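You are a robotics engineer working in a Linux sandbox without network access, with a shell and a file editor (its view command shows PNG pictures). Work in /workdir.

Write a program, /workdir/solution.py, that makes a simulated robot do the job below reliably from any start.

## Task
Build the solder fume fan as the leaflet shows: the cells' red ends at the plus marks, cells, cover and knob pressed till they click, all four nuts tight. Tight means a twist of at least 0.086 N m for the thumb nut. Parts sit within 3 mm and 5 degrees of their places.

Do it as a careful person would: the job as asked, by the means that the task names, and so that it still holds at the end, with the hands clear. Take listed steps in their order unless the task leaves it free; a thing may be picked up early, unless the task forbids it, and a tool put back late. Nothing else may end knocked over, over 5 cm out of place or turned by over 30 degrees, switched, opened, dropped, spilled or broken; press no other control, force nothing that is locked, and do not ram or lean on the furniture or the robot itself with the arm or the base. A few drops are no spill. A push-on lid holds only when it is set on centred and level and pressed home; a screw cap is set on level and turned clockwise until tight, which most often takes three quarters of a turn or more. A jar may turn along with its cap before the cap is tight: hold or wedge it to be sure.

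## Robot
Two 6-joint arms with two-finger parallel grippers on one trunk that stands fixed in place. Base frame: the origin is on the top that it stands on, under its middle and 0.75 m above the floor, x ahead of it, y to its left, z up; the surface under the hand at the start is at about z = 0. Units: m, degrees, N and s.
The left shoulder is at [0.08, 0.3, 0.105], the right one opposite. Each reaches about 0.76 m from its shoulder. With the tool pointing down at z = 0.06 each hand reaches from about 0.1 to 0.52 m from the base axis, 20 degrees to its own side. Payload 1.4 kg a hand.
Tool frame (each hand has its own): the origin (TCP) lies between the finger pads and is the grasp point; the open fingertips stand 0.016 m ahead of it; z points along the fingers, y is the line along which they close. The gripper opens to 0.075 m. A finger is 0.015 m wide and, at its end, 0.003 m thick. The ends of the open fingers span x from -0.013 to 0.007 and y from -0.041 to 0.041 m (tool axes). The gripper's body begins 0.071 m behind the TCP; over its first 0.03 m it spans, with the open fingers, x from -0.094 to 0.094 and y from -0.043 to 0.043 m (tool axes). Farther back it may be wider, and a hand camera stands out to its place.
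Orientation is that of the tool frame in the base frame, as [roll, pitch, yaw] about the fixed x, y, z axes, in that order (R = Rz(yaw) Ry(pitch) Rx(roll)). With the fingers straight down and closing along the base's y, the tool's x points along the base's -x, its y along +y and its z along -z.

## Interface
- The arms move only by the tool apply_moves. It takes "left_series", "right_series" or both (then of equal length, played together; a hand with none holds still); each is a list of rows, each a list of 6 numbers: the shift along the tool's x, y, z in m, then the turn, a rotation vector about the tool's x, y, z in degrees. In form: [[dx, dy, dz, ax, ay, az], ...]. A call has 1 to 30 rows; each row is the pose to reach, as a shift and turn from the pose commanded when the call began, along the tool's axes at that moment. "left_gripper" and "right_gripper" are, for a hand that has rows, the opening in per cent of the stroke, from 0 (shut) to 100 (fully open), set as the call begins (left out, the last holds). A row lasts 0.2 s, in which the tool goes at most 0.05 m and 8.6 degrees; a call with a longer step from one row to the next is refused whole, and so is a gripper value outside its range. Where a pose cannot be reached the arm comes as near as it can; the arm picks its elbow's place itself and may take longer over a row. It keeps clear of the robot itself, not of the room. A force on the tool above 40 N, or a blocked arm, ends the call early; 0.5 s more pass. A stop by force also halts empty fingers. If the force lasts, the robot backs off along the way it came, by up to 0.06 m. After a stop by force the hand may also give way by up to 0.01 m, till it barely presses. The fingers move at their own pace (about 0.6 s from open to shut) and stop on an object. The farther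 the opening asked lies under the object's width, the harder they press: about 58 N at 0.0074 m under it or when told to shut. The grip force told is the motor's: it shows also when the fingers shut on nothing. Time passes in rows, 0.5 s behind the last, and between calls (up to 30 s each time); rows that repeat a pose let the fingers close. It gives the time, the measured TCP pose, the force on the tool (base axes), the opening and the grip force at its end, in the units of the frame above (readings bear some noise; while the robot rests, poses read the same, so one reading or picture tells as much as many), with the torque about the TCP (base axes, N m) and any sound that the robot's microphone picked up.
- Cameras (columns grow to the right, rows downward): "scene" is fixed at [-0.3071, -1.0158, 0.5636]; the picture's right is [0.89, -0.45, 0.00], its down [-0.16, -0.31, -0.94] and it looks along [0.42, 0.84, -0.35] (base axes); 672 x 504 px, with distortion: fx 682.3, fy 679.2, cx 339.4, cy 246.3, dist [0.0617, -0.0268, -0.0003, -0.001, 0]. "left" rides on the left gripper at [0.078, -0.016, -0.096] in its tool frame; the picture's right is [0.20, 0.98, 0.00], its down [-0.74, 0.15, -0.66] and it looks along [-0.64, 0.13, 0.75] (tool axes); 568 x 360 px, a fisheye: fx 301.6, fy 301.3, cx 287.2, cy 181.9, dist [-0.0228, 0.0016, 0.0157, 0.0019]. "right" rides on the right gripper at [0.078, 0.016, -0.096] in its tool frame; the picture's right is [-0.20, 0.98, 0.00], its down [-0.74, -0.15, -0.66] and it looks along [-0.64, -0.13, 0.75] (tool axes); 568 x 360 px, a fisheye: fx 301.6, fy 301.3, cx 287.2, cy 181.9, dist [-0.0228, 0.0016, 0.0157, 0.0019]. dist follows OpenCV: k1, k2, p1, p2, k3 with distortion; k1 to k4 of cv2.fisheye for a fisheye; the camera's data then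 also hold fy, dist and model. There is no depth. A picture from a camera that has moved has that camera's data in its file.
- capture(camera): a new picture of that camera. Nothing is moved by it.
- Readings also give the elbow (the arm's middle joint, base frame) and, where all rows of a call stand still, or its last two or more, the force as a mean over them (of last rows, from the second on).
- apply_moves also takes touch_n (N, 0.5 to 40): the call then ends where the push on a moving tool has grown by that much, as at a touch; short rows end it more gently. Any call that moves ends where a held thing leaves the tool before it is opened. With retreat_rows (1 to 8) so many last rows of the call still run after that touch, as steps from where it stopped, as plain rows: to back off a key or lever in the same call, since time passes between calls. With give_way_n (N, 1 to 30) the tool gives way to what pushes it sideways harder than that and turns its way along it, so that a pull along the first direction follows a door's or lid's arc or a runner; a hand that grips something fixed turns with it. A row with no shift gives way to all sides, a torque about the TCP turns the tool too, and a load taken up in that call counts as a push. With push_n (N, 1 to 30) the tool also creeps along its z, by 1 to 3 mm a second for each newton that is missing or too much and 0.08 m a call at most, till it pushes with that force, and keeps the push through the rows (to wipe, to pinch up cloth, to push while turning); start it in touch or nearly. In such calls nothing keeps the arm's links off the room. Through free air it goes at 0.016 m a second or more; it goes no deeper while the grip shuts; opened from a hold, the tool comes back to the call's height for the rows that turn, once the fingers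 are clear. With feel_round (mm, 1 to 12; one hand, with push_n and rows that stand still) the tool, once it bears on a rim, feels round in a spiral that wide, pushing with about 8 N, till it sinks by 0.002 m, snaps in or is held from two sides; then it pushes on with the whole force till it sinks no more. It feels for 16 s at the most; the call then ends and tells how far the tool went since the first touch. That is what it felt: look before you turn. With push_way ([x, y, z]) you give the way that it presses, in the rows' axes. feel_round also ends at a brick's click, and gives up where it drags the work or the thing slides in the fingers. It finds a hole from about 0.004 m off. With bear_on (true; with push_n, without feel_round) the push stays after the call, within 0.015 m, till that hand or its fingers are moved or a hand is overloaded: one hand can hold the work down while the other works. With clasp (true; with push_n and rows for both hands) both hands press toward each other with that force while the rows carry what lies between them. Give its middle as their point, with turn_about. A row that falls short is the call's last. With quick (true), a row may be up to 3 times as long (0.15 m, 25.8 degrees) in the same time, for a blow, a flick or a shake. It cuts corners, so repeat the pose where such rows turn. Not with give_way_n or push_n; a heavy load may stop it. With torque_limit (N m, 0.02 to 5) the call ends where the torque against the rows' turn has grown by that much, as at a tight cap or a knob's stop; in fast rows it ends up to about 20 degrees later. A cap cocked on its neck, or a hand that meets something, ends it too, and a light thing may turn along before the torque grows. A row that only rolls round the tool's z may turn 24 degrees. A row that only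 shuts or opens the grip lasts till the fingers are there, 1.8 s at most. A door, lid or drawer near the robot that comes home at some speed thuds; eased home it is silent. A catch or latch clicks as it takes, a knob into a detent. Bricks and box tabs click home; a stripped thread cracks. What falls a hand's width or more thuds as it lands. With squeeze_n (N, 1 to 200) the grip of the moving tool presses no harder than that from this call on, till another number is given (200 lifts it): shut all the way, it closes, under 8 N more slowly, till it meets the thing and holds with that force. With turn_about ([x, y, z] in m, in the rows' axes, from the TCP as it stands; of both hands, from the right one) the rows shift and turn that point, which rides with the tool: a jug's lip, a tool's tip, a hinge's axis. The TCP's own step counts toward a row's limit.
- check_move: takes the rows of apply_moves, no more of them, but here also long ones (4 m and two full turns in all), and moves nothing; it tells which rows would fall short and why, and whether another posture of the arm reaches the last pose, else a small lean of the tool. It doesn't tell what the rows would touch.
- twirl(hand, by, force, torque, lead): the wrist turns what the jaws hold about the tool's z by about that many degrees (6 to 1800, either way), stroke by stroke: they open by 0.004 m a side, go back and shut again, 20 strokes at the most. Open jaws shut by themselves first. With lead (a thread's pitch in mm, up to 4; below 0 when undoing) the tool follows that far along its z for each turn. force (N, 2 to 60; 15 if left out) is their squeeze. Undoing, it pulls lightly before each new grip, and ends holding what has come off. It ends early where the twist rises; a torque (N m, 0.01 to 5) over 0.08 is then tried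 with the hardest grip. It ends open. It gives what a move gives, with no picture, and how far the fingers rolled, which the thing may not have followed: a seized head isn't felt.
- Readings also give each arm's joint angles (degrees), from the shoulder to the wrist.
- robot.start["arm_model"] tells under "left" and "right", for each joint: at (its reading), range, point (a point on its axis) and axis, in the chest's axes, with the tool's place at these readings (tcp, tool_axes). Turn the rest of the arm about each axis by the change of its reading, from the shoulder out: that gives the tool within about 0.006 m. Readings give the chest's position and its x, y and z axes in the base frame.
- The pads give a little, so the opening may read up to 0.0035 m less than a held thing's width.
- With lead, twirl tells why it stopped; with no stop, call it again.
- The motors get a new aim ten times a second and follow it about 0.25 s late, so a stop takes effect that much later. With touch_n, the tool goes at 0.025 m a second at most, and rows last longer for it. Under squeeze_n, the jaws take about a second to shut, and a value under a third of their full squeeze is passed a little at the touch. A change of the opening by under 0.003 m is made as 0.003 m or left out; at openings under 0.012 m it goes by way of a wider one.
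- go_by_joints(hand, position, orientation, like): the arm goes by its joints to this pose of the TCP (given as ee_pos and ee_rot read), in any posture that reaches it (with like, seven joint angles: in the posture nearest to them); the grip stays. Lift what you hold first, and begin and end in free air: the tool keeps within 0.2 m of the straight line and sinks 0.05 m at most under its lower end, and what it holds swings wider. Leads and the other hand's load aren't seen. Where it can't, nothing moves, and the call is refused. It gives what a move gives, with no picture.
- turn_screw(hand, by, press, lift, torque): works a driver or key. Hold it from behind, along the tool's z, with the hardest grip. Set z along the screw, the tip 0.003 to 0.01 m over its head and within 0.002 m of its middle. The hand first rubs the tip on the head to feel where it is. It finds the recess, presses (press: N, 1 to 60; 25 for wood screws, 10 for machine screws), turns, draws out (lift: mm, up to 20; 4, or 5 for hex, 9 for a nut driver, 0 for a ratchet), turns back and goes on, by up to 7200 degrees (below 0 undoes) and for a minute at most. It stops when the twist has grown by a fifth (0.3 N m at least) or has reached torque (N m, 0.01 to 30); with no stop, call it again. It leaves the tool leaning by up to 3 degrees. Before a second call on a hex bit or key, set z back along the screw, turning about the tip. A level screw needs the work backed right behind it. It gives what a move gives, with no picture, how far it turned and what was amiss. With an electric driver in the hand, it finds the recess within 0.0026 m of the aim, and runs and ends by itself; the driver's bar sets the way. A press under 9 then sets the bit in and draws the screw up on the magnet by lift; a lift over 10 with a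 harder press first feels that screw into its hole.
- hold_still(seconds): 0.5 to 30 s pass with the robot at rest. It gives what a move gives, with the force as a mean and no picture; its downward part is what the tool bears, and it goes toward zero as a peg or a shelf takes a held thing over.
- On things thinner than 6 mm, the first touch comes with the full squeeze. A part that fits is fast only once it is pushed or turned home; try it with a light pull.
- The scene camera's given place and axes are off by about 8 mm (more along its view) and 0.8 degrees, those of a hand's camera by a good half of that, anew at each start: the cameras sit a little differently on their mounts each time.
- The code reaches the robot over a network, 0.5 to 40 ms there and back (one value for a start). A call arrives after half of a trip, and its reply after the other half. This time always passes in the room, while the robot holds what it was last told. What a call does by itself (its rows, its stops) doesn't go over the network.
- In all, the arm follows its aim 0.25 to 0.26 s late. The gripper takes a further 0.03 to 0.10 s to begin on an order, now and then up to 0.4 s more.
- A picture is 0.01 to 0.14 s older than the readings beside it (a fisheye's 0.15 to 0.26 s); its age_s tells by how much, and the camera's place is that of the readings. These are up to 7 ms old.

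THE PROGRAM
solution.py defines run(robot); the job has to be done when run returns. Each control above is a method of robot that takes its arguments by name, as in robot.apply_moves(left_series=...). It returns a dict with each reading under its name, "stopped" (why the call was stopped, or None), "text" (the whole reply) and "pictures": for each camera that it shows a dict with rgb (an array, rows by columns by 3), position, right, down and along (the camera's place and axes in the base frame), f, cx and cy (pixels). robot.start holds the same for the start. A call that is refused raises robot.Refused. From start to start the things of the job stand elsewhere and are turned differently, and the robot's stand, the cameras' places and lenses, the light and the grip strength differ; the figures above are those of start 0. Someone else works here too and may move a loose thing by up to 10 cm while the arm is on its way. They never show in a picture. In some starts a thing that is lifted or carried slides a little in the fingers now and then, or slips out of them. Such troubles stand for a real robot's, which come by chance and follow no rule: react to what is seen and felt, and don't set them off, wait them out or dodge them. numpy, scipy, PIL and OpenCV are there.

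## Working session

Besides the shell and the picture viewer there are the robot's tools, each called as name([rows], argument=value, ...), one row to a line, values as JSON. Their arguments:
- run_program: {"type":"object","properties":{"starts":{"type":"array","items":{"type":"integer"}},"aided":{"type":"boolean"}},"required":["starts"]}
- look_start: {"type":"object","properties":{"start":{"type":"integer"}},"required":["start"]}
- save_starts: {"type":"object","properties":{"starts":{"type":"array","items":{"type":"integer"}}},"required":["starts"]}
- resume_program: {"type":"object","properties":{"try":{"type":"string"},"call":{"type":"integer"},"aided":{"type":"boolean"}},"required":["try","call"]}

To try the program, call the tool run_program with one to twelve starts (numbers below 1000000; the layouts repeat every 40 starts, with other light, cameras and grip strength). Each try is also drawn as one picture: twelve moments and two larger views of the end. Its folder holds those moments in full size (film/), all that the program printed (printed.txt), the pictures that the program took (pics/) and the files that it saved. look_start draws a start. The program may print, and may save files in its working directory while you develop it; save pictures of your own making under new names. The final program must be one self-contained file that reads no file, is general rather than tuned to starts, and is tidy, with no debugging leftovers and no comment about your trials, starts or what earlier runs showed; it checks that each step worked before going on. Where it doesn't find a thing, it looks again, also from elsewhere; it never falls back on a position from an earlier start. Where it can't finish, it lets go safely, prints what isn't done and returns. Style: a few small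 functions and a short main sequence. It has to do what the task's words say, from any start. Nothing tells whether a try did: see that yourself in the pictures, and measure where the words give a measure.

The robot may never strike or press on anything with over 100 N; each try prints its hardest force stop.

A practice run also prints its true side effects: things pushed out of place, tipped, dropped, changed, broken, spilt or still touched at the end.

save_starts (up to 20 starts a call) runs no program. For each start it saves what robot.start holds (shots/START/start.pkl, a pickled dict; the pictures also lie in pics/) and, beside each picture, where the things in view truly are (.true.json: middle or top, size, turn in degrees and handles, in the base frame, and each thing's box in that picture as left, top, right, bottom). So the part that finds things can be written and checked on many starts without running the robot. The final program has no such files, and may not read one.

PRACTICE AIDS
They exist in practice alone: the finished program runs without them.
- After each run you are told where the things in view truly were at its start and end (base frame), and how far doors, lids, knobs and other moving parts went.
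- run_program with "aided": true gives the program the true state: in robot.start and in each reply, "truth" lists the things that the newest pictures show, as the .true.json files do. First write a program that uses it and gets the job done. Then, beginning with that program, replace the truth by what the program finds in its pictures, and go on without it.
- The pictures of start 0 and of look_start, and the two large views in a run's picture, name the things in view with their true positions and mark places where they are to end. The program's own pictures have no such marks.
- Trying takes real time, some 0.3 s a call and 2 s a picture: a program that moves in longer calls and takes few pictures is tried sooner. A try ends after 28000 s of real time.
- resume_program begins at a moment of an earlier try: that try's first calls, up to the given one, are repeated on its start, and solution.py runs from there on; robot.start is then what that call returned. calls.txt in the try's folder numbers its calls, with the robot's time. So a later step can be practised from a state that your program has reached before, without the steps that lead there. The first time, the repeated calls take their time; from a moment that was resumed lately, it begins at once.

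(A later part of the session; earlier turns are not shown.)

View /workdir/tmp/m0.png

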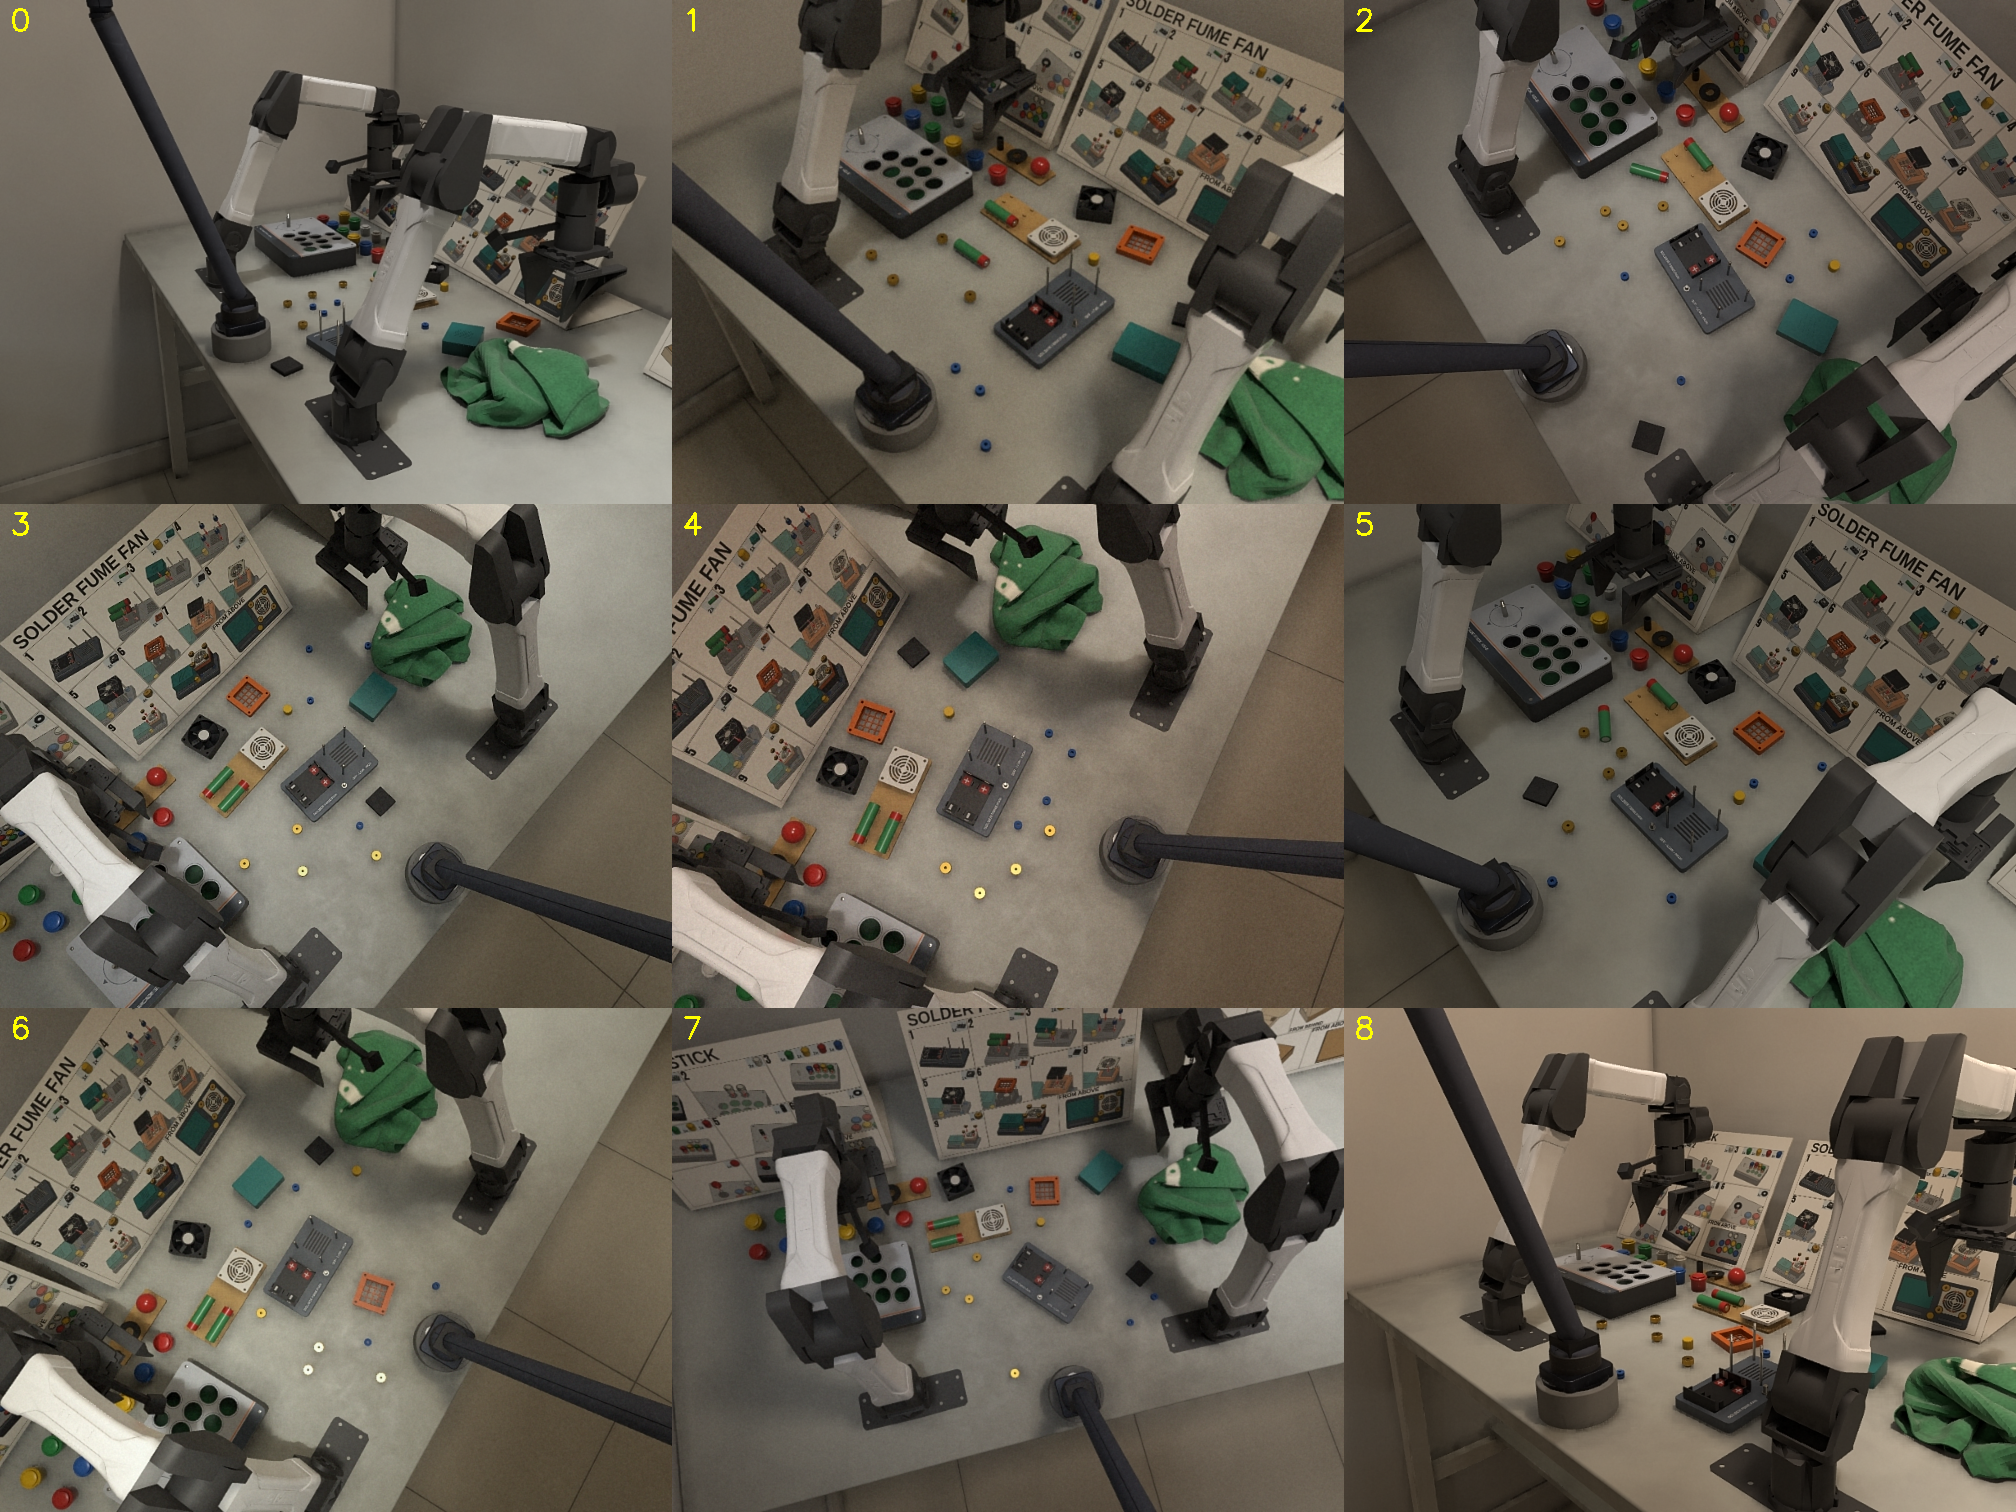

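View /workdir/tmp/m1.png

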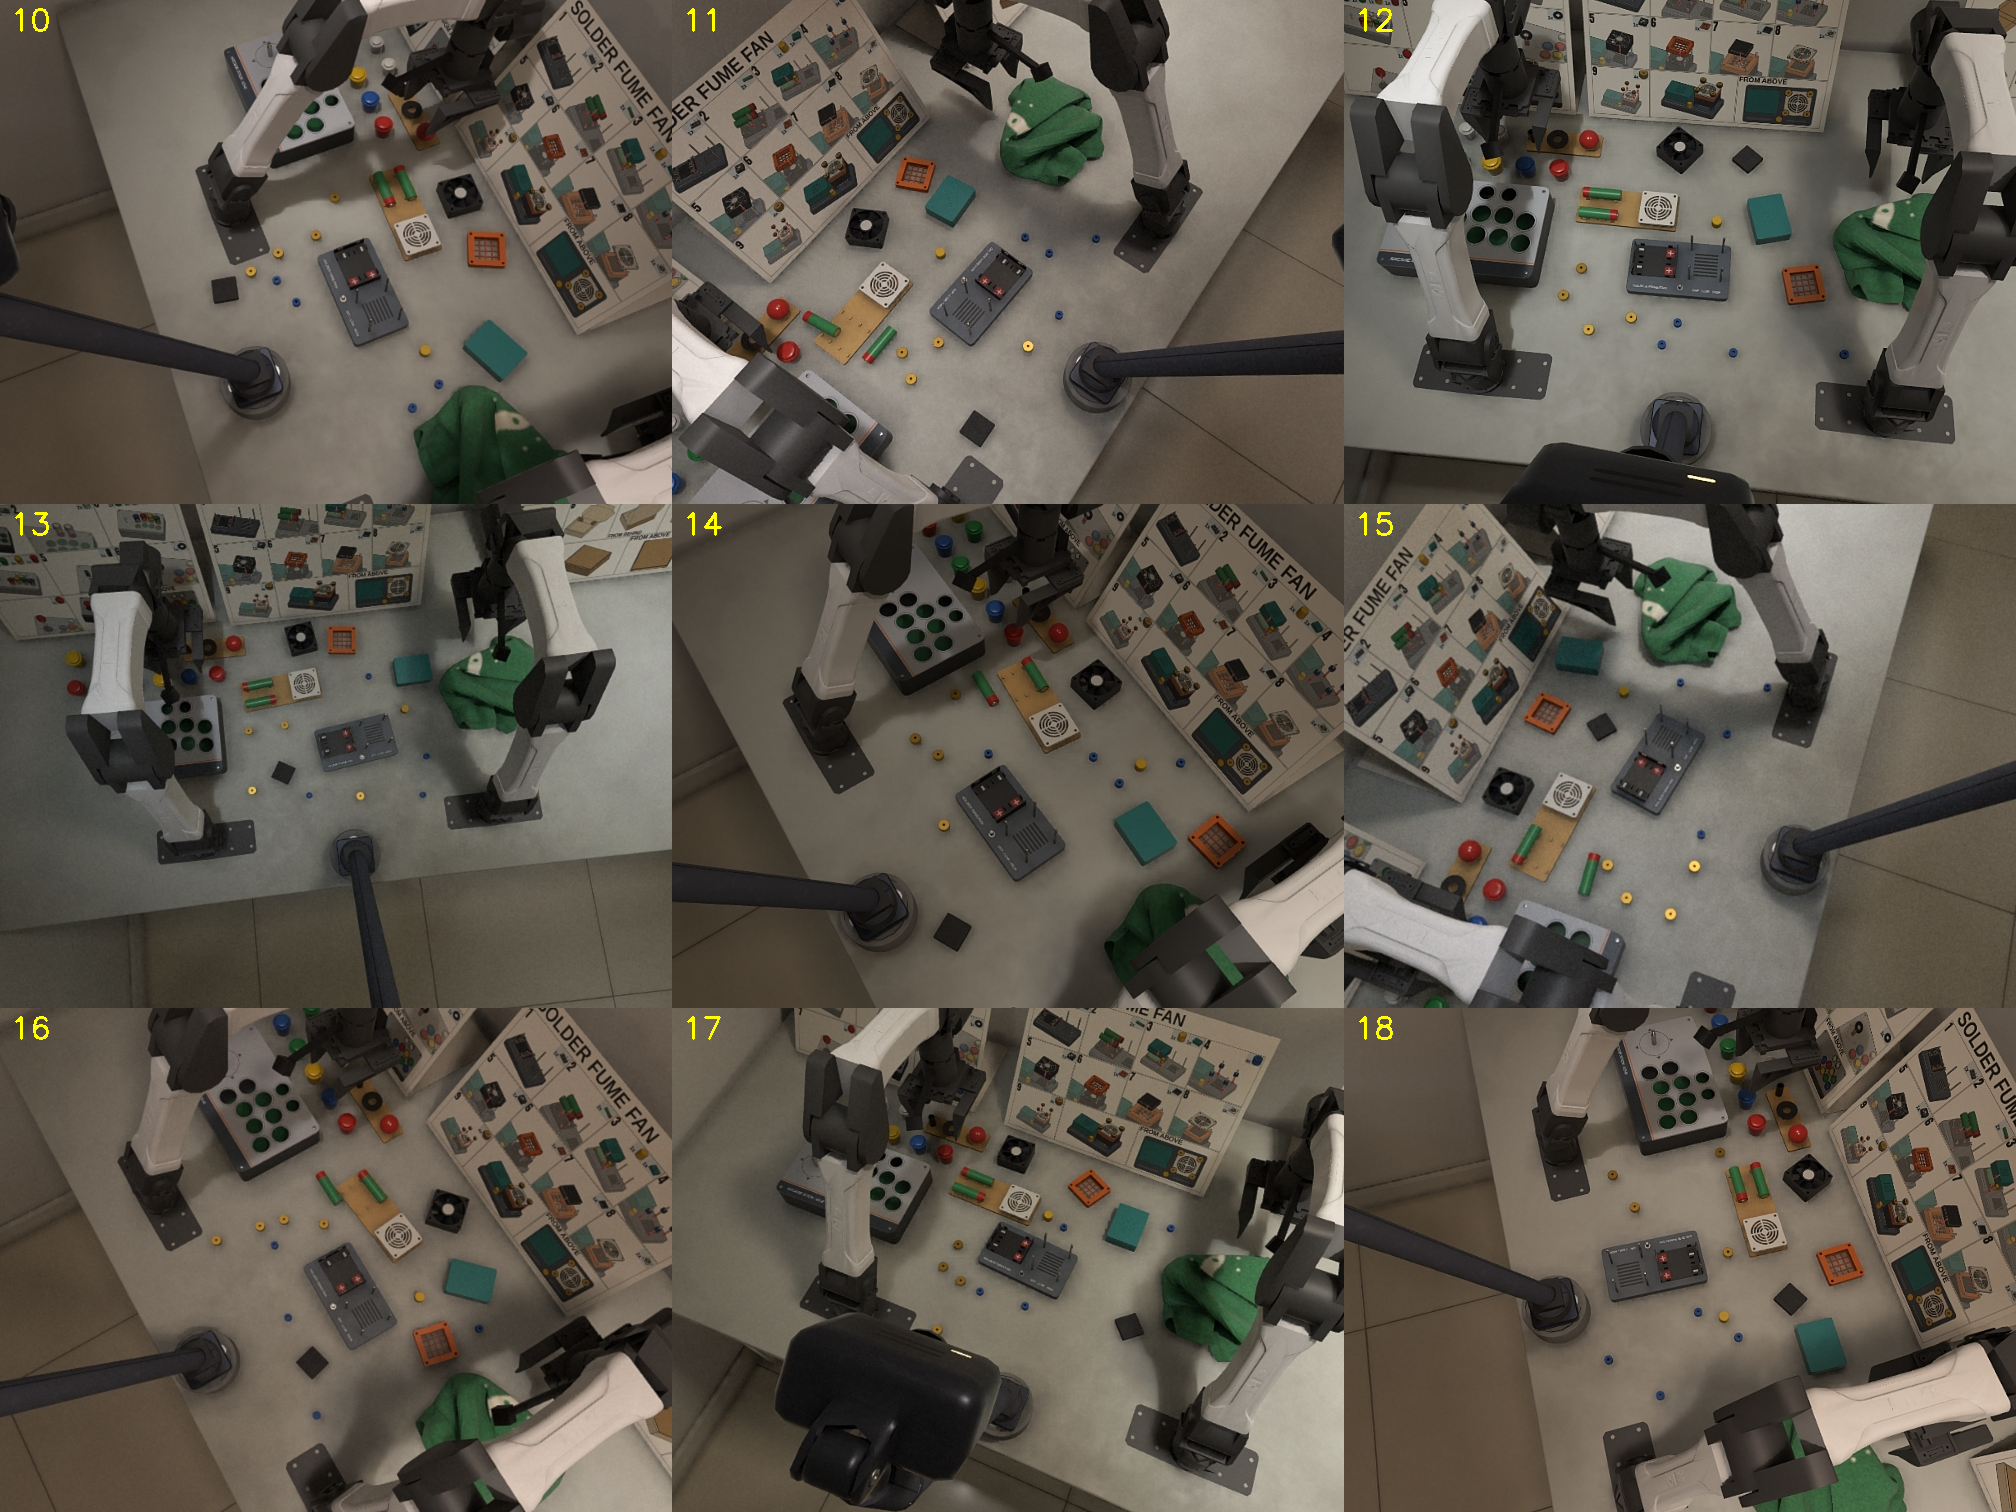

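```bash
cd /workdir; cat > tmp/tr.py <<'E'
import json,numpy as np,collections
allt=collections.defaultdict(list)
for s in range(40):
    th={}
    for c in ['scene','left','right']:
        for t in json.load(open(f'shots/{s}/pics/000_{c}.true.json'))['things']:
            th[(t['name'],tuple(t['centre']))]=t
    cnt=collections.Counter(k[0] for k in th)
    for k,t in th.items(): allt[k[0]].append((s,t))
    b=[t for k,t in th.items() if k[0]=='fume fan base'][0]
    print(s,b['centre'],b['yaw'],b['size'],len(th),[ (t['centre'],t['yaw']) for k,t in th.items() if k[0]=='round cell'])
for n,l in allt.items():
    c=np.array([t['centre'] for s,t in l]); z=np.array([t['size'] for s,t in l])
    print(n,len(l),c.min(0),c.max(0),z.min(0),z.max(0),set(t['tilt'] for s,t in l), set(k for s,t in l for k in t))
E
python3 tmp/tr.py
```

```text
0 [0.19, -0.067, 0.037] -170.0 [0.162, 0.092, 0.073] 16 [([0.352, 0.121, 0.014], -92.0), ([0.39, 0.12, 0.014], 88.0)]
1 [0.255, -0.033, 0.037] 0.0 [0.162, 0.092, 0.073] 16 [([0.346, 0.171, 0.014], -90.0), ([0.254, 0.142, 0.009], -87.0)]
2 [0.266, -0.012, 0.037] -94.0 [0.162, 0.092, 0.073] 16 [([0.298, 0.19, 0.009], -53.0), ([0.384, 0.171, 0.014], 90.0)]
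3 [0.251, -0.008, 0.037] -94.0 [0.162, 0.092, 0.073] 16 [([0.349, 0.136, 0.014], -87.0), ([0.387, 0.138, 0.014], 93.0)]
4 [0.252, 0.0, 0.037] -90.0 [0.162, 0.092, 0.073] 16 [([0.345, 0.14, 0.014], -85.0), ([0.383, 0.144, 0.014], 95.0)]
5 [0.257, -0.023, 0.037] -88.0 [0.162, 0.092, 0.073] 16 [([0.284, 0.173, 0.009], 57.0), ([0.391, 0.161, 0.014], 88.0)]
6 [0.267, 0.004, 0.037] -90.0 [0.162, 0.092, 0.073] 16 [([0.346, 0.171, 0.014], -90.0), ([0.384, 0.171, 0.014], 90.0)]
7 [0.216, -0.004, 0.037] -138.0 [0.162, 0.092, 0.073] 16 [([0.346, 0.171, 0.014], -90.0), ([0.384, 0.171, 0.014], 90.0)]
8 [0.166, -0.128, 0.037] 2.0 [0.162, 0.092, 0.073] 16 [([0.352, 0.101, 0.014], -89.0), ([0.39, 0.102, 0.014], 91.0)]
9 [0.255, -0.037, 0.037] -85.0 [0.162, 0.092, 0.073] 16 [([0.346, 0.171, 0.014], -90.0), ([0.384, 0.171, 0.014], 90.0)]
10 [0.204, 0.078, 0.037] -90.0 [0.162, 0.092, 0.073] 16 [([0.31, 0.23, 0.014], -93.0), ([0.348, 0.229, 0.014], 87.0)]
11 [0.229, -0.011, 0.037] 87.0 [0.162, 0.092, 0.073] 16 [([0.307, 0.154, 0.009], 90.0), ([0.403, 0.182, 0.013], 7.0)]
12 [0.25, 0.022, 0.037] -89.0 [0.162, 0.092, 0.073] 16 [([0.335, 0.167, 0.014], -90.0), ([0.373, 0.167, 0.014], 90.0)]
13 [0.23, -0.031, 0.037] -83.0 [0.162, 0.092, 0.073] 16 [([0.341, 0.16, 0.014], -85.0), ([0.379, 0.163, 0.014], 95.0)]
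14 [0.224, 0.019, 0.037] -88.0 [0.162, 0.092, 0.073] 16 [([0.315, 0.234, 0.009], -94.0), ([0.397, 0.211, 0.014], 85.0)]
15 [0.255, -0.088, 0.037] -99.0 [0.162, 0.092, 0.073] 16 [([0.289, 0.123, 0.009], -82.0), ([0.398, 0.114, 0.014], 85.0)]
16 [0.253, -0.023, 0.037] -91.0 [0.162, 0.092, 0.073] 16 [([0.321, 0.159, 0.009], 90.0), ([0.387, 0.121, 0.014], 95.0)]
17 [0.262, 0.061, 0.037] -95.0 [0.162, 0.092, 0.073] 16 [([0.349, 0.217, 0.014], -92.0), ([0.387, 0.216, 0.014], 88.0)]
18 [0.167, 0.036, 0.037] 177.0 [0.162, 0.092, 0.073] 16 [([0.343, 0.14, 0.014], -92.0), ([0.381, 0.139, 0.014], 88.0)]
19 [0.25, 0.024, 0.037] -97.0 [0.162, 0.092, 0.073] 16 [([0.304, 0.191, 0.009], 90.0), ([0.384, 0.171, 0.014], 90.0)]
20 [0.181, -0.095, 0.037] 132.0 [0.162, 0.092, 0.073] 16 [([0.346, 0.071, 0.014], -90.0), ([0.384, 0.071, 0.014], 90.0)]
21 [0.263, -0.012, 0.037] -88.0 [0.162, 0.092, 0.073] 16 [([0.346, 0.171, 0.014], -90.0), ([0.384, 0.171, 0.014], 90.0)]
22 [0.245, -0.009, 0.037] -96.0 [0.162, 0.092, 0.073] 16 [([0.36, 0.163, 0.014], -90.0), ([0.398, 0.163, 0.014], 90.0)]
23 [0.252, 0.05, 0.037] -90.0 [0.162, 0.092, 0.073] 16 [([0.362, 0.206, 0.014], -91.0), ([0.4, 0.205, 0.014], 89.0)]
24 [0.134, -0.019, 0.037] 80.0 [0.162, 0.092, 0.073] 16 [([0.239, 0.162, 0.009], 81.0), ([0.384, 0.221, 0.014], 90.0)]
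25 [0.26, -0.001, 0.037] -89.0 [0.162, 0.092, 0.073] 16 [([0.317, 0.192, 0.009], -99.0), ([0.385, 0.154, 0.014], 91.0)]
26 [0.195, -0.032, 0.037] 20.0 [0.162, 0.092, 0.073] 16 [([0.346, 0.121, 0.014], -90.0), ([0.384, 0.121, 0.014], 90.0)]
27 [0.207, 0.066, 0.037] -89.0 [0.162, 0.092, 0.073] 16 [([0.242, 0.262, 0.009], 65.0), ([0.334, 0.221, 0.014], 90.0)]
28 [0.23, 0.015, 0.037] -98.0 [0.162, 0.092, 0.073] 16 [([0.326, 0.187, 0.014], -92.0), ([0.364, 0.186, 0.014], 88.0)]
29 [0.156, -0.018, 0.037] 2.0 [0.162, 0.092, 0.073] 16 [([0.285, 0.154, 0.014], -91.0), ([0.323, 0.153, 0.014], 89.0)]
30 [0.24, -0.046, 0.037] 93.0 [0.162, 0.092, 0.073] 16 [([0.355, 0.146, 0.014], -86.0), ([0.393, 0.149, 0.014], 94.0)]
31 [0.253, -0.022, 0.037] -91.0 [0.162, 0.092, 0.073] 16 [([0.346, 0.171, 0.014], -90.0), ([0.384, 0.171, 0.014], 90.0)]
32 [0.144, -0.086, 0.037] 61.0 [0.162, 0.092, 0.073] 16 [([0.3, 0.213, 0.009], 174.0), ([0.384, 0.171, 0.014], 90.0)]
33 [0.242, 0.004, 0.037] 68.0 [0.162, 0.092, 0.073] 16 [([0.359, 0.167, 0.014], -94.0), ([0.397, 0.164, 0.014], 86.0)]
34 [0.259, -0.008, 0.037] -86.0 [0.162, 0.092, 0.073] 16 [([0.359, 0.16, 0.014], -93.0), ([0.397, 0.158, 0.014], 87.0)]
35 [0.174, 0.063, 0.037] -16.0 [0.162, 0.092, 0.073] 16 [([0.296, 0.221, 0.014], -90.0), ([0.334, 0.221, 0.014], 90.0)]
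36 [0.243, -0.017, 0.037] -84.0 [0.162, 0.092, 0.073] 16 [([0.355, 0.122, 0.014], -101.0), ([0.392, 0.115, 0.014], 79.0)]
37 [0.251, 0.038, 0.037] -88.0 [0.162, 0.092, 0.073] 16 [([0.35, 0.119, 0.014], -86.0), ([0.388, 0.121, 0.014], 94.0)]
38 [0.201, 0.009, 0.037] -82.0 [0.162, 0.092, 0.073] 16 [([0.312, 0.147, 0.014], -90.0), ([0.35, 0.146, 0.014], 90.0)]
39 [0.21, 0.058, 0.037] -89.0 [0.162, 0.092, 0.073] 16 [([0.243, 0.238, 0.009], -93.0), ([0.334, 0.221, 0.014], 90.0)]
fume fan base 40 [ 0.134 -0.128  0.037] [0.267 0.078 0.037] [0.162 0.092 0.073] [0.162 0.092 0.073] {0} {'box', 'name', 'foot_top_z', 'centre', 'tilt', 'yaw', 'size'}
rubber spacer 151 [ 0.049 -0.317  0.005] [0.5   0.204 0.005] [0.013 0.013 0.009] [0.013 0.013 0.009] {0} {'box', 'name', 'foot_top_z', 'centre', 'tilt', 'yaw', 'size'}
square fan 40 [0.403 0.01  0.013] [0.484 0.178 0.013] [0.06  0.06  0.025] [0.06  0.06  0.025] {0} {'box', 'name', 'foot_top_z', 'centre', 'tilt', 'yaw', 'size'}
filter frame 40 [ 0.144 -0.244  0.006] [0.483 0.067 0.006] [0.06  0.06  0.012] [0.06  0.06  0.012] {0} {'box', 'name', 'foot_top_z', 'centre', 'tilt', 'yaw', 'size'}
carbon filter 40 [ 0.003 -0.193  0.005] [0.471 0.165 0.005] [0.039 0.039 0.009] [0.039 0.039 0.009] {0} {'box', 'name', 'foot_top_z', 'centre', 'tilt', 'yaw', 'size'}
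fan guard 40 [ 0.302 -0.027  0.016] [0.38  0.132 0.016] [0.06  0.06  0.005] [0.06  0.06  0.005] {0} {'box', 'name', 'foot_top_z', 'centre', 'tilt', 'yaw', 'size'}
round cell 80 [0.239 0.071 0.009] [0.403 0.262 0.014] [0.065 0.018 0.018] [0.065 0.018 0.018] {0, 39, 8, 15, 112, 151} {'name', 'foot_top_z', 'centre', 'tilt', 'yaw', 'size'}
thumb nut 155 [-0.032 -0.075  0.006] [0.35  0.321 0.006] [0.017 0.017 0.012] [0.017 0.017 0.012] {0} {'box', 'name', 'foot_top_z', 'centre', 'tilt', 'yaw', 'size'}
cell cover 40 [ 0.229 -0.269  0.012] [ 0.461 -0.079  0.012] [0.076 0.058 0.024] [0.076 0.058 0.024] {0} {'box', 'name', 'foot_top_z', 'centre', 'tilt', 'yaw', 'size'}
speed knob 8 [ 0.211 -0.182  0.008] [0.473 0.027 0.008] [0.017 0.017 0.015] [0.017 0.017 0.015] {0} {'box', 'name', 'foot_top_z', 'centre', 'tilt', 'yaw', 'size'}
lever sleeve 1 [0.422 0.304 0.018] [0.422 0.304 0.018] [0.014 0.014 0.025] [0.014 0.014 0.025] {0} {'name', 'foot_top_z', 'centre', 'tilt', 'yaw', 'size'}
blue arcade button 4 [0.359 0.303 0.016] [0.409 0.303 0.016] [0.033 0.033 0.031] [0.033 0.033 0.031] {0} {'name', 'foot_top_z', 'centre', 'tilt', 'yaw', 'size'}
red arcade button 1 [0.409 0.245 0.016] [0.409 0.245 0.016] [0.033 0.033 0.031] [0.033 0.033 0.031] {0} {'name', 'foot_top_z', 'centre', 'tilt', 'yaw', 'size'}
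```

```bash
cd /workdir; cat > solution.py <<'E'
import numpy as np, os, sys, time
from scipy.spatial.transform import Rotation as Rot
def R_of(rpy): return Rot.from_euler('xyz',rpy,degrees=True).as_matrix()
def down(yaw,pitch=0):
    return Rot.from_euler('z',yaw,degrees=True).as_matrix()@Rot.from_euler('y',-pitch,degrees=True).as_matrix()@np.diag([-1.,1,-1])
class Arm:
    def __init__(s,robot,side):
        s.r=robot;s.side=side
        s.p=np.array([0.4,0.3 if side=='left' else -0.3,0.125]); s.R=down(0)
        s.p=np.array(robot.start[side+'_ee_pos']); s.R=R_of(robot.start[side+'_ee_rot'])
    def go(s,p,R,hold=2,**kw):
        d=s.R.T@(np.array(p)-s.p); rv=Rot.from_matrix(s.R.T@R).as_rotvec(degrees=True)
        n=int(max(1,np.ceil(np.linalg.norm(d)/0.04),np.ceil(np.linalg.norm(rv)/8)))
        rows=[list(np.r_[d,rv]*(i+1)/n) for i in range(n)]+[list(np.r_[d,rv])]*hold
        o=s.r.apply_moves(**{s.side+'_series':rows},**kw)
        s.p=np.array(p,float);s.R=R
        print(s.side,'cmd',np.round(p,4),'got',o[s.side+'_ee_pos'],o[s.side+'_ee_rot'],o['stopped'],o[s.side+'_ft_force'],list(o.get('pictures',{})),o['t'])
        return o
def run(robot):
    print(os.getcwd(), os.listdir('.'), os.path.exists('/workdir/tmp'), os.cpu_count())
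    print([a for a in dir(robot) if not a.startswith('_')])
    A=Arm(robot,'right')
    o=A.go([0.38,-0.3,0.25],down(0))
    print(o['text']); print(o.keys())
    for y in (-0.13,-0.03,0.07):
        for z,x in ((0.30,0.47),(0.20,0.47),(0.13,0.45)):
            A.go([x,y,z],down(0,25))
            o=robot.capture(camera='right')
    print(o['text']); print(o.keys())
    A.go([0.3,-0.0,0.2],down(0))
    robot.capture(camera='right')
    A.go([0.27,-0.0,0.11],down(0))
    robot.capture(camera='right')
    A.go([0.30,0.04,0.11],down(0))
    robot.capture(camera='right')
    A.go([0.30,-0.04,0.11],down(0))
    robot.capture(camera='right')
    A.go([0.40,0.1,0.08],down(0))
    robot.capture(camera='right')
    A.go([0.45,0.0,0.08],down(0))
    robot.capture(camera='right')
E
```

```text
(no output)
```

run_program(starts=[4], aided=true)

```text
start 4: the program ran to its end; ended at 23 s after 31 calls; force stops 2, the hardest at 52 N; side effects: ff frame is still touched; picture: runs/004_start4/film.png
truly, at the start (base frame, m): fume fan base middle [0.252, 0.0, 0.037], turned -90.0 degrees; rubber spacer middle [0.151, -0.013, 0.005], turned 155.0 degrees; rubber spacer middle [0.174, 0.041, 0.005], turned 168.0 degrees; rubber spacer middle [0.149, -0.101, 0.005], turned 40.0 degrees; rubber spacer middle [0.196, -0.114, 0.005], turned 98.0 degrees; square fan middle [0.458, 0.088, 0.013], turned -81.0 degrees; filter frame middle [0.461, -0.004, 0.006], turned -83.0 degrees; carbon filter middle [0.459, -0.141, 0.005], turned -19.0 degrees; fan guard middle [0.372, 0.044, 0.016], turned -85.0 degrees; round cell middle [0.345, 0.14, 0.014], turned -85.0 degrees; round cell middle [0.383, 0.144, 0.014], turned 95.0 degrees; thumb nut middle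 [0.126, 0.028, 0.006], turned -103.0 degrees; thumb nut middle [0.146, 0.103, 0.006], turned -82.0 degrees; thumb nut middle [0.179, 0.159, 0.006], turned -65.0 degrees; thumb nut middle [0.243, 0.149, 0.006], turned -73.0 degrees; cell cover middle [0.365, -0.17, 0.012], turned -109.0 degrees
truly, at the end (base frame, m): fume fan base middle [0.249, 0.0, 0.037], turned -92.0 degrees; rubber spacer middle [0.151, -0.013, 0.005], turned 155.0 degrees; rubber spacer middle [0.174, 0.041, 0.005], turned 168.0 degrees; rubber spacer middle [0.149, -0.101, 0.005], turned 40.0 degrees; rubber spacer middle [0.196, -0.114, 0.005], turned 98.0 degrees; square fan middle [0.482, 0.12, 0.013], turned -70.0 degrees; filter frame middle [0.491, -0.054, 0.006], turned -95.0 degrees; carbon filter middle [0.456, -0.101, 0.005], turned -19.0 degrees; fan guard middle [0.341, 0.063, 0.015], turned -84.0 degrees; round cell middle [0.334, 0.144, 0.014], turned -100.0 degrees; round cell middle [0.372, 0.137, 0.014], turned 80.0 degrees; thumb nut middle [0.126, 0.028, 0.006], turned -103.0 degrees; thumb nut middle [0.146, 0.103, 0.006], turned -82.0 degrees; thumb nut middle [0.179, 0.159, 0.006], turned -65.0 degrees; thumb nut middle [0.243, 0.149, 0.006], turned -73.0 degrees; cell cover middle [0.366, -0.171, 0.012], turned -109.0 degrees
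eys(['stopped', 'text', 't', 'left_ee_pos', 'left_ee_rot', 'left_ft_force', 'left_torque', 'left_finger_gap', 'left_grasp_force', 'left_joint angles', 'left_elbow', 'right_ee_pos', 'right_ee_rot', 'right_ft_force', 'right_torque', 'right_finger_gap', 'right_grasp_force', 'right_joint angles', 'right_elbow', 'right hand out of reach, approached as far as the arm can', "right joints allow a turn about the tool's z of", 'chest position', 'chest axes', 'truth', 'pictures'])
right cmd [ 0.47 -0.13  0.3 ] got [0.4819, -0.1275, 0.196] [-180.0, 23.6, -179.1] None [1.4, 0.0, 0.5] [] 2.7
right cmd [ 0.47 -0.13  0.2 ] got [0.4807, -0.1268, 0.0924] [180.0, 23.4, -179.2] None [2.7, 0.8, 0.4] [] 4.2
right cmd [ 0.45 -0.13  0.13] got [0.4587, -0.1268, 0.0253] [-180.0, 23.6, -179.2] None [2.1, 0.1, 0.8] [] 5.6
right cmd [ 0.47 -0.03  0.3 ] got [0.4736, -0.0462, 0.1597] [-179.3, 22.5, -178.9] None [4.4, 3.6, 1.5] [] 7.1
right cmd [ 0.47 -0.03  0.2 ] got [0.469, -0.0474, 0.0593] [-179.7, 23.0, -179.1] None [-3.7, -1.4, -2.2] [] 8.7
right cmd [ 0.45 -0.03  0.13] got [0.4584, -0.0445, 0.0171] [179.8, 24.0, -179.3] stopped in row 3 (right hand): the force on the tool passed its limit at 40 N (the readings are from after the stop); the commanded pose is now the measured one [-1.6, -1.3, -1.0] [] 9.8
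right cmd [0.47 0.07 0.3 ] got [0.471, 0.0139, 0.113] [180.0, 23.5, -179.2] None [-2.7, -1.4, -0.3] [] 11.2
right cmd [0.47 0.07 0.2 ] got [0.469, 0.0105, 0.0285] [-179.8, 25.1, -179.4] None [-3.8, -3.0, 2.0] [] 12.8
right cmd [0.45 0.07 0.13] got [0.4871, 0.0245, 0.0249] [177.4, 36.0, 178.2] None [-2.9, -1.6, 20.9] [] 14.1
taken
dict_keys(['stopped', 'text', 'taken', 'truth', 'pictures'])
right cmd [ 0.3 -0.   0.2] got [0.3213, -0.0495, 0.031] [177.4, 4.4, -178.4] None [3.3, 1.5, 5.3] [] 16.1
right cmd [ 0.27 -0.    0.11] got [0.3167, -0.0541, 0.0314] [177.4, 8.6, -178.1] stopped in row 4 (right hand): the force on the tool passed its limit at 52 N (the readings are from after the stop); the commanded pose is now the measured one [-0.5, -0.8, 1.5] [] 17.3
right cmd [0.3  0.04 0.11] got [0.3453, -0.0118, 0.0332] [176.9, 8.8, -178.7] None [-2.0, -2.3, -0.5] [] 18.6
right cmd [ 0.3  -0.04  0.11] got [0.3507, -0.0866, 0.0312] [176.2, 9.2, -178.9] None [1.0, 2.0, 2.5] [] 20.0
right cmd [0.4  0.1  0.08] got [0.4378, 0.0416, 0.0187] [177.5, 7.7, -178.5] None [1.4, 0.3, 4.1] [] 21.6
right cmd [0.45 0.   0.08] got [0.497, -0.0474, 0.0319] [175.6, 9.8, -179.0] None [-1.9, -0.1, 1.1] [] 23.1
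```

```bash
cd /workdir; ls -R runs/004_start4 | head -70; head -60 runs/004_start4/printed.txt; cat runs/004_start4/calls.txt | cut -c1-300
```

```text
runs/004_start4:
calls.txt
film
film.png
pics
printed.txt
solution.py

runs/004_start4/film:
00_0s.png
01_0s.png
02_6s.png
03_6s.png
04_11s.png
05_11s.png
06_17s.png
07_17s.png
08_23s.png
09_23s.png
10_23s.png
11_23s.png

runs/004_start4/pics:
000_left.json
000_left.png
000_right.json
000_right.png
000_scene.json
000_scene.png
003_right.json
003_right.png
005_right.json
005_right.png
008_right.json
008_right.png
010_right.json
010_right.png
012_right.json
012_right.png
014_right.json
014_right.png
017_right.json
017_right.png
019_right.json
019_right.png
021_right.json
021_right.png
023_right.json
023_right.png
026_right.json
026_right.png
028_right.json
028_right.png
030_right.json
030_right.png
032_right.json
032_right.png
035_right.json
035_right.png
/workdir/runs/004_start4 ['.link', 'solution.py', 'printed.txt', 'pics'] True 2
['Refused', 'start']
right cmd [ 0.38 -0.3   0.25] got [0.3929, -0.2976, 0.147] [179.9, -1.5, -179.3] None [-2.8, -0.5, -2.3] [] 0.7
t: 0.7
left_ee_pos: [0.3974, 0.2965, 0.1136]
left_ee_rot: [-179.8, -1.2, 179.9]
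left_ft_force: [0.1, 0.0, -0.1]
left_torque: [0.0, 0.0, -0.04]
left_finger_gap: 0.075
left_grasp_force: 0.0
left_joint angles: [0.4, 25.7, 0.0, 75.8, 79.8, 89.8, 0.3]
left_elbow: [0.1941, 0.2989, 0.343]
right_ee_pos: [0.3929, -0.2976, 0.147]
right_ee_rot: [179.9, -1.5, -179.3]
right_ft_force: [-2.8, -0.5, -2.3]
right_torque: [0.02, -0.07, 0.0]
right_finger_gap: 0.075
right_grasp_force: 0.0
right_joint angles: [0.4, 25.7, 0.0, 68.1, 87.6, 90.0, -0.3]
right_elbow: [0.1948, -0.2992, 0.343]
right hand out of reach, approached as far as the arm can: row 1 (row 1: joint 4 at its end (1 is at the shoulder); short by 0.007 m and 0.0 degrees)
right joints allow a turn about the tool's z of: [120.0, -120.0]
chest position: [-0.0, 0.0, 0.1049]
chest axes: [[1.0, 0.0, 0.0], [0.0, 1.0, 0.0], [0.0, 0.0, 1.0]]
dict_keys(['stopped', 'text', 't', 'left_ee_pos', 'left_ee_rot', 'left_ft_force', 'left_torque', 'left_finger_gap', 'left_grasp_force', 'left_joint angles', 'left_elbow', 'right_ee_pos', 'right_ee_rot', 'right_ft_force', 'right_torque', 'right_finger_gap', 'right_grasp_force', 'right_joint angles', 'right_elbow', 'right hand out of reach, approached as far as the arm can', "right joints allow a turn about the tool's z of", 'chest position', 'chest axes', 'truth', 'pictures'])
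right cmd [ 0.47 -0.13  0.3 ] got [0.4819, -0.1275, 0.196] [-180.0, 23.6, -179.1] None [1.4, 0.0, 0.5] [] 2.7
right cmd [ 0.47 -0.13  0.2 ] got [0.4807, -0.1268, 0.0924] [180.0, 23.4, -179.2] None [2.7, 0.8, 0.4] [] 4.2
right cmd [ 0.45 -0.13  0.13] got [0.4587, -0.1268, 0.0253] [-180.0, 23.6, -179.2] None [2.1, 0.1, 0.8] [] 5.6
right cmd [ 0.47 -0.03  0.3 ] got [0.4736, -0.0462, 0.1597] [-179.3, 22.5, -178.9] None [4.4, 3.6, 1.5] [] 7.1
right cmd [ 0.47 -0.03  0.2 ] got [0.469, -0.0474, 0.0593] [-179.7, 23.0, -179.1] None [-3.7, -1.4, -2.2] [] 8.7
right cmd [ 0.45 -0.03  0.13] got [0.4584, -0.0445, 0.0171] [179.8, 24.0, -179.3] stopped in row 3 (right hand): the force on the tool passed its limit at 40 N (the readings are from after the stop); the commanded pose is now the measured one [-1.6, -1.3, -1.0] [] 9.8
right cmd [0.47 0.07 0.3 ] got [0.471, 0.0139, 0.113] [180.0, 23.5, -179.2] None [-2.7, -1.4, -0.3] [] 11.2
right cmd [0.47 0.07 0.2 ] got [0.469, 0.0105, 0.0285] [-179.8, 25.1, -179.4] None [-3.8, -3.0, 2.0] [] 12.8
right cmd [0.45 0.07 0.13] got [0.4871, 0.0245, 0.0249] [177.4, 36.0, 178.2] None [-2.9, -1.6, 20.9] [] 14.1
taken
dict_keys(['stopped', 'text', 'taken', 'truth', 'pictures'])
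right cmd [ 0.3 -0.   0.2] got [0.3213, -0.0495, 0.031] [177.4, 4.4, -178.4] None [3.3, 1.5, 5.3] [] 16.1
right cmd [ 0.27 -0.    0.11] got [0.3167, -0.0541, 0.0314] [177.4, 8.6, -178.1] stopped in row 4 (right hand): the force on the tool passed its limit at 52 N (the readings are from after the stop); the commanded pose is now the measured one [-0.5, -0.8, 1.5] [] 17.3
right cmd [0.3  0.04 0.11] got [0.3453, -0.0118, 0.0332] [176.9, 8.8, -178.7] None [-2.0, -2.3, -0.5] [] 18.6
right cmd [ 0.3  -0.04  0.11] got [0.3507, -0.0866, 0.0312] [176.2, 9.2, -178.9] None [1.0, 2.0, 2.5] [] 20.0
right cmd [0.4  0.1  0.08] got [0.4378, 0.0416, 0.0187] [177.5, 7.7, -178.5] None [1.4, 0.3, 4.1] [] 21.6
right cmd [0.45 0.   0.08] got [0.497, -0.0474, 0.0319] [175.6, 9.8, -179.0] None [-1.9, -0.1, 1.1] [] 23.1
1 0.7 s apply_moves
2 2.7 s apply_moves
3 2.7 s capture
4 4.2 s apply_moves
5 4.2 s capture
6 5.6 s apply_moves
7 5.6 s capture
8 7.1 s apply_moves
9 7.1 s capture
10 8.7 s apply_moves
11 8.7 s capture
12 9.8 s apply_moves
13 9.8 s capture
14 11.2 s apply_moves
15 11.2 s capture
16 12.8 s apply_moves
17 12.8 s capture
18 14.1 s apply_moves
19 14.1 s capture
20 16.1 s apply_moves
21 16.1 s capture
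22 17.3 s apply_moves
23 17.3 s capture
24 18.6 s apply_moves
25 18.7 s capture
26 20.0 s apply_moves
27 20.0 s capture
28 21.6 s apply_moves
29 21.6 s capture
30 23.1 s apply_moves
31 23.1 s capture
```

```bash
cd /workdir; cat > tmp/kin.py <<'E'
import numpy as np, pickle
from scipy.spatial.transform import Rotation as Rot
def rotv(a,deg): return Rot.from_rotvec(np.array(a)*np.radians(deg)).as_matrix()
for s in (0,1,7,33):
  d=pickle.load(open(f'shots/{s}/start.pkl','rb'))
  for side in ('left','right'):
    m=d['arm_model'][side]
    idx=[0,1,3,4,5,6]
    def fk(q):
        R=np.eye(3);t=np.zeros(3);P=[];A=[]
        for i,qi in zip(idx,q):
            p=np.array(m['point'][i]);a=np.array(m['axis'][i]);a=a/np.linalg.norm(a)
            P.append(R@p+t);A.append(R@a)
            Ri=rotv(a,qi-m['at'][i]); t=R@(p-Ri@p)+t; R=R@Ri
        return R@np.array(m['tcp'])+t,R@np.array(m['tool_axes']).T,np.array(P),np.array(A)
    p,R,P,A=fk([0,0,90,90,90,0])
    print(s,side,p.round(4),R.round(3).tolist());print(P.round(4).tolist(),A.round(3).tolist(), m['range'])
E
python3 tmp/kin.py; python3 -c "
import cv2,numpy as np
ims=[cv2.rotate(cv2.imread(f'runs/004_start4/pics/{n:03d}_right.png'),cv2.ROTATE_180) for n in (3,5,10,12,17,19)]
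cv2.imwrite('tmp/a.png',np.vstack([np.hstack(ims[i*2:i*2+2]) for i in range(3)]))"
```

```text
0 left [0.281  0.3    0.0837] [[-1.0, -0.0, -0.0], [-0.0, 1.0, -0.0], [0.0, -0.0, -1.0]]
[[0.06, 0.3, -0.0409], [0.08, 0.3, 0.0], [0.08, 0.3, 0.264], [0.325, 0.3, 0.3241], [0.3645, 0.3, 0.25], [0.325, 0.3, 0.2147]] [[0.0, 0.0, -1.0], [-0.0, 1.0, 0.0], [-0.0, 1.0, -0.0], [-0.0, 1.0, 0.0], [1.0, 0.0, -0.0], [0.0, 0.0, 1.0]] [[-148.0, 173.0], [-88.0, 118.0], [0.0, 0.0], [2.0, 175.0], [-88.0, 88.0], [2.0, 178.0], [-118.0, 118.0]]
0 right [ 0.281  -0.3     0.0837] [[-1.0, 0.0, -0.0], [0.0, 1.0, 0.0], [0.0, 0.0, -1.0]]
[[0.06, -0.3, -0.0409], [0.08, -0.3, 0.0], [0.08, -0.3, 0.264], [0.325, -0.3, 0.324], [0.3645, -0.3001, 0.25], [0.325, -0.3001, 0.2147]] [[0.0, 0.0, 1.0], [0.0, 1.0, 0.0], [0.0, 1.0, 0.0], [0.0, 1.0, 0.0], [-1.0, 0.0, 0.0], [-0.0, 0.0, -1.0]] [[-148.0, 173.0], [-88.0, 118.0], [0.0, 0.0], [2.0, 175.0], [-88.0, 88.0], [2.0, 178.0], [-118.0, 118.0]]
1 left [0.281  0.3    0.0837] [[-1.0, -0.0, -0.0], [-0.0, 1.0, 0.0], [0.0, 0.0, -1.0]]
[[0.06, 0.3, -0.0409], [0.08, 0.2999, 0.0], [0.08, 0.2999, 0.2641], [0.3249, 0.3, 0.324], [0.3645, 0.3001, 0.25], [0.325, 0.3, 0.2146]] [[0.0, 0.0, -1.0], [-0.0, 1.0, 0.0], [-0.0, 1.0, -0.0], [-0.0, 1.0, -0.0], [1.0, 0.0, -0.0], [0.0, -0.0, 1.0]] [[-148.0, 173.0], [-88.0, 118.0], [0.0, 0.0], [2.0, 175.0], [-88.0, 88.0], [2.0, 178.0], [-118.0, 118.0]]
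1 right [ 0.281  -0.3     0.0838] [[-1.0, 0.0, -0.0], [0.0, 1.0, 0.0], [0.0, 0.0, -1.0]]
[[0.06, -0.3, -0.0409], [0.08, -0.3, -0.0], [0.08, -0.3, 0.264], [0.325, -0.2999, 0.324], [0.3645, -0.3, 0.2501], [0.3249, -0.2999, 0.2147]] [[0.0, 0.0, 1.0], [-0.0, 1.0, 0.0], [-0.0, 1.0, 0.0], [-0.0, 1.0, 0.0], [-1.0, -0.0, 0.0], [-0.0, 0.0, -1.0]] [[-148.0, 173.0], [-88.0, 118.0], [0.0, 0.0], [2.0, 175.0], [-88.0, 88.0], [2.0, 178.0], [-118.0, 118.0]]
7 left [0.2809 0.3    0.0838] [[-1.0, -0.0, 0.0], [-0.0, 1.0, 0.0], [-0.0, 0.0, -1.0]]
[[0.06, 0.3, -0.0409], [0.08, 0.2999, -0.0], [0.0799, 0.3, 0.2641], [0.3249, 0.3, 0.3241], [0.3644, 0.3, 0.25], [0.325, 0.3, 0.2147]] [[0.0, 0.0, -1.0], [-0.0, 1.0, 0.0], [-0.0, 1.0, 0.0], [-0.0, 1.0, -0.0], [1.0, 0.0, 0.0], [-0.0, -0.0, 1.0]] [[-148.0, 173.0], [-88.0, 118.0], [0.0, 0.0], [2.0, 175.0], [-88.0, 88.0], [2.0, 178.0], [-118.0, 118.0]]
7 right [ 0.281  -0.3     0.0837] [[-1.0, -0.0, -0.0], [-0.0, 1.0, -0.0], [0.0, -0.0, -1.0]]
[[0.06, -0.3, -0.0409], [0.08, -0.2999, 0.0], [0.08, -0.3, 0.264], [0.325, -0.2999, 0.3241], [0.3645, -0.3, 0.25], [0.325, -0.3, 0.2148]] [[0.0, 0.0, 1.0], [-0.0, 1.0, 0.0], [-0.0, 1.0, -0.0], [-0.0, 1.0, -0.0], [-1.0, -0.0, -0.0], [-0.0, -0.0, -1.0]] [[-148.0, 173.0], [-88.0, 118.0], [0.0, 0.0], [2.0, 175.0], [-88.0, 88.0], [2.0, 178.0], [-118.0, 118.0]]
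33 left [0.281  0.3    0.0838] [[-1.0, -0.0, -0.0], [0.0, 1.0, -0.0], [0.0, -0.0, -1.0]]
[[0.06, 0.3, -0.0409], [0.08, 0.2999, -0.0], [0.0799, 0.3, 0.2641], [0.325, 0.2999, 0.324], [0.3644, 0.3, 0.25], [0.325, 0.3, 0.2147]] [[0.0, 0.0, -1.0], [-0.0, 1.0, 0.0], [-0.0, 1.0, -0.0], [-0.0, 1.0, -0.0], [1.0, 0.0, 0.0], [0.0, 0.0, 1.0]] [[-148.0, 173.0], [-88.0, 118.0], [0.0, 0.0], [2.0, 175.0], [-88.0, 88.0], [2.0, 178.0], [-118.0, 118.0]]
33 right [ 0.2809 -0.3     0.0838] [[-1.0, 0.0, 0.0], [-0.0, 1.0, -0.0], [-0.0, -0.0, -1.0]]
[[0.06, -0.3, -0.0409], [0.08, -0.2999, 0.0], [0.08, -0.3, 0.2641], [0.3249, -0.2999, 0.3241], [0.3645, -0.3, 0.25], [0.3249, -0.3, 0.2147]] [[0.0, 0.0, 1.0], [-0.0, 1.0, 0.0], [-0.0, 1.0, 0.0], [-0.0, 1.0, -0.0], [-1.0, -0.0, -0.0], [0.0, -0.0, -1.0]] [[-148.0, 173.0], [-88.0, 118.0], [0.0, 0.0], [2.0, 175.0], [-88.0, 88.0], [2.0, 178.0], [-118.0, 118.0]]
```

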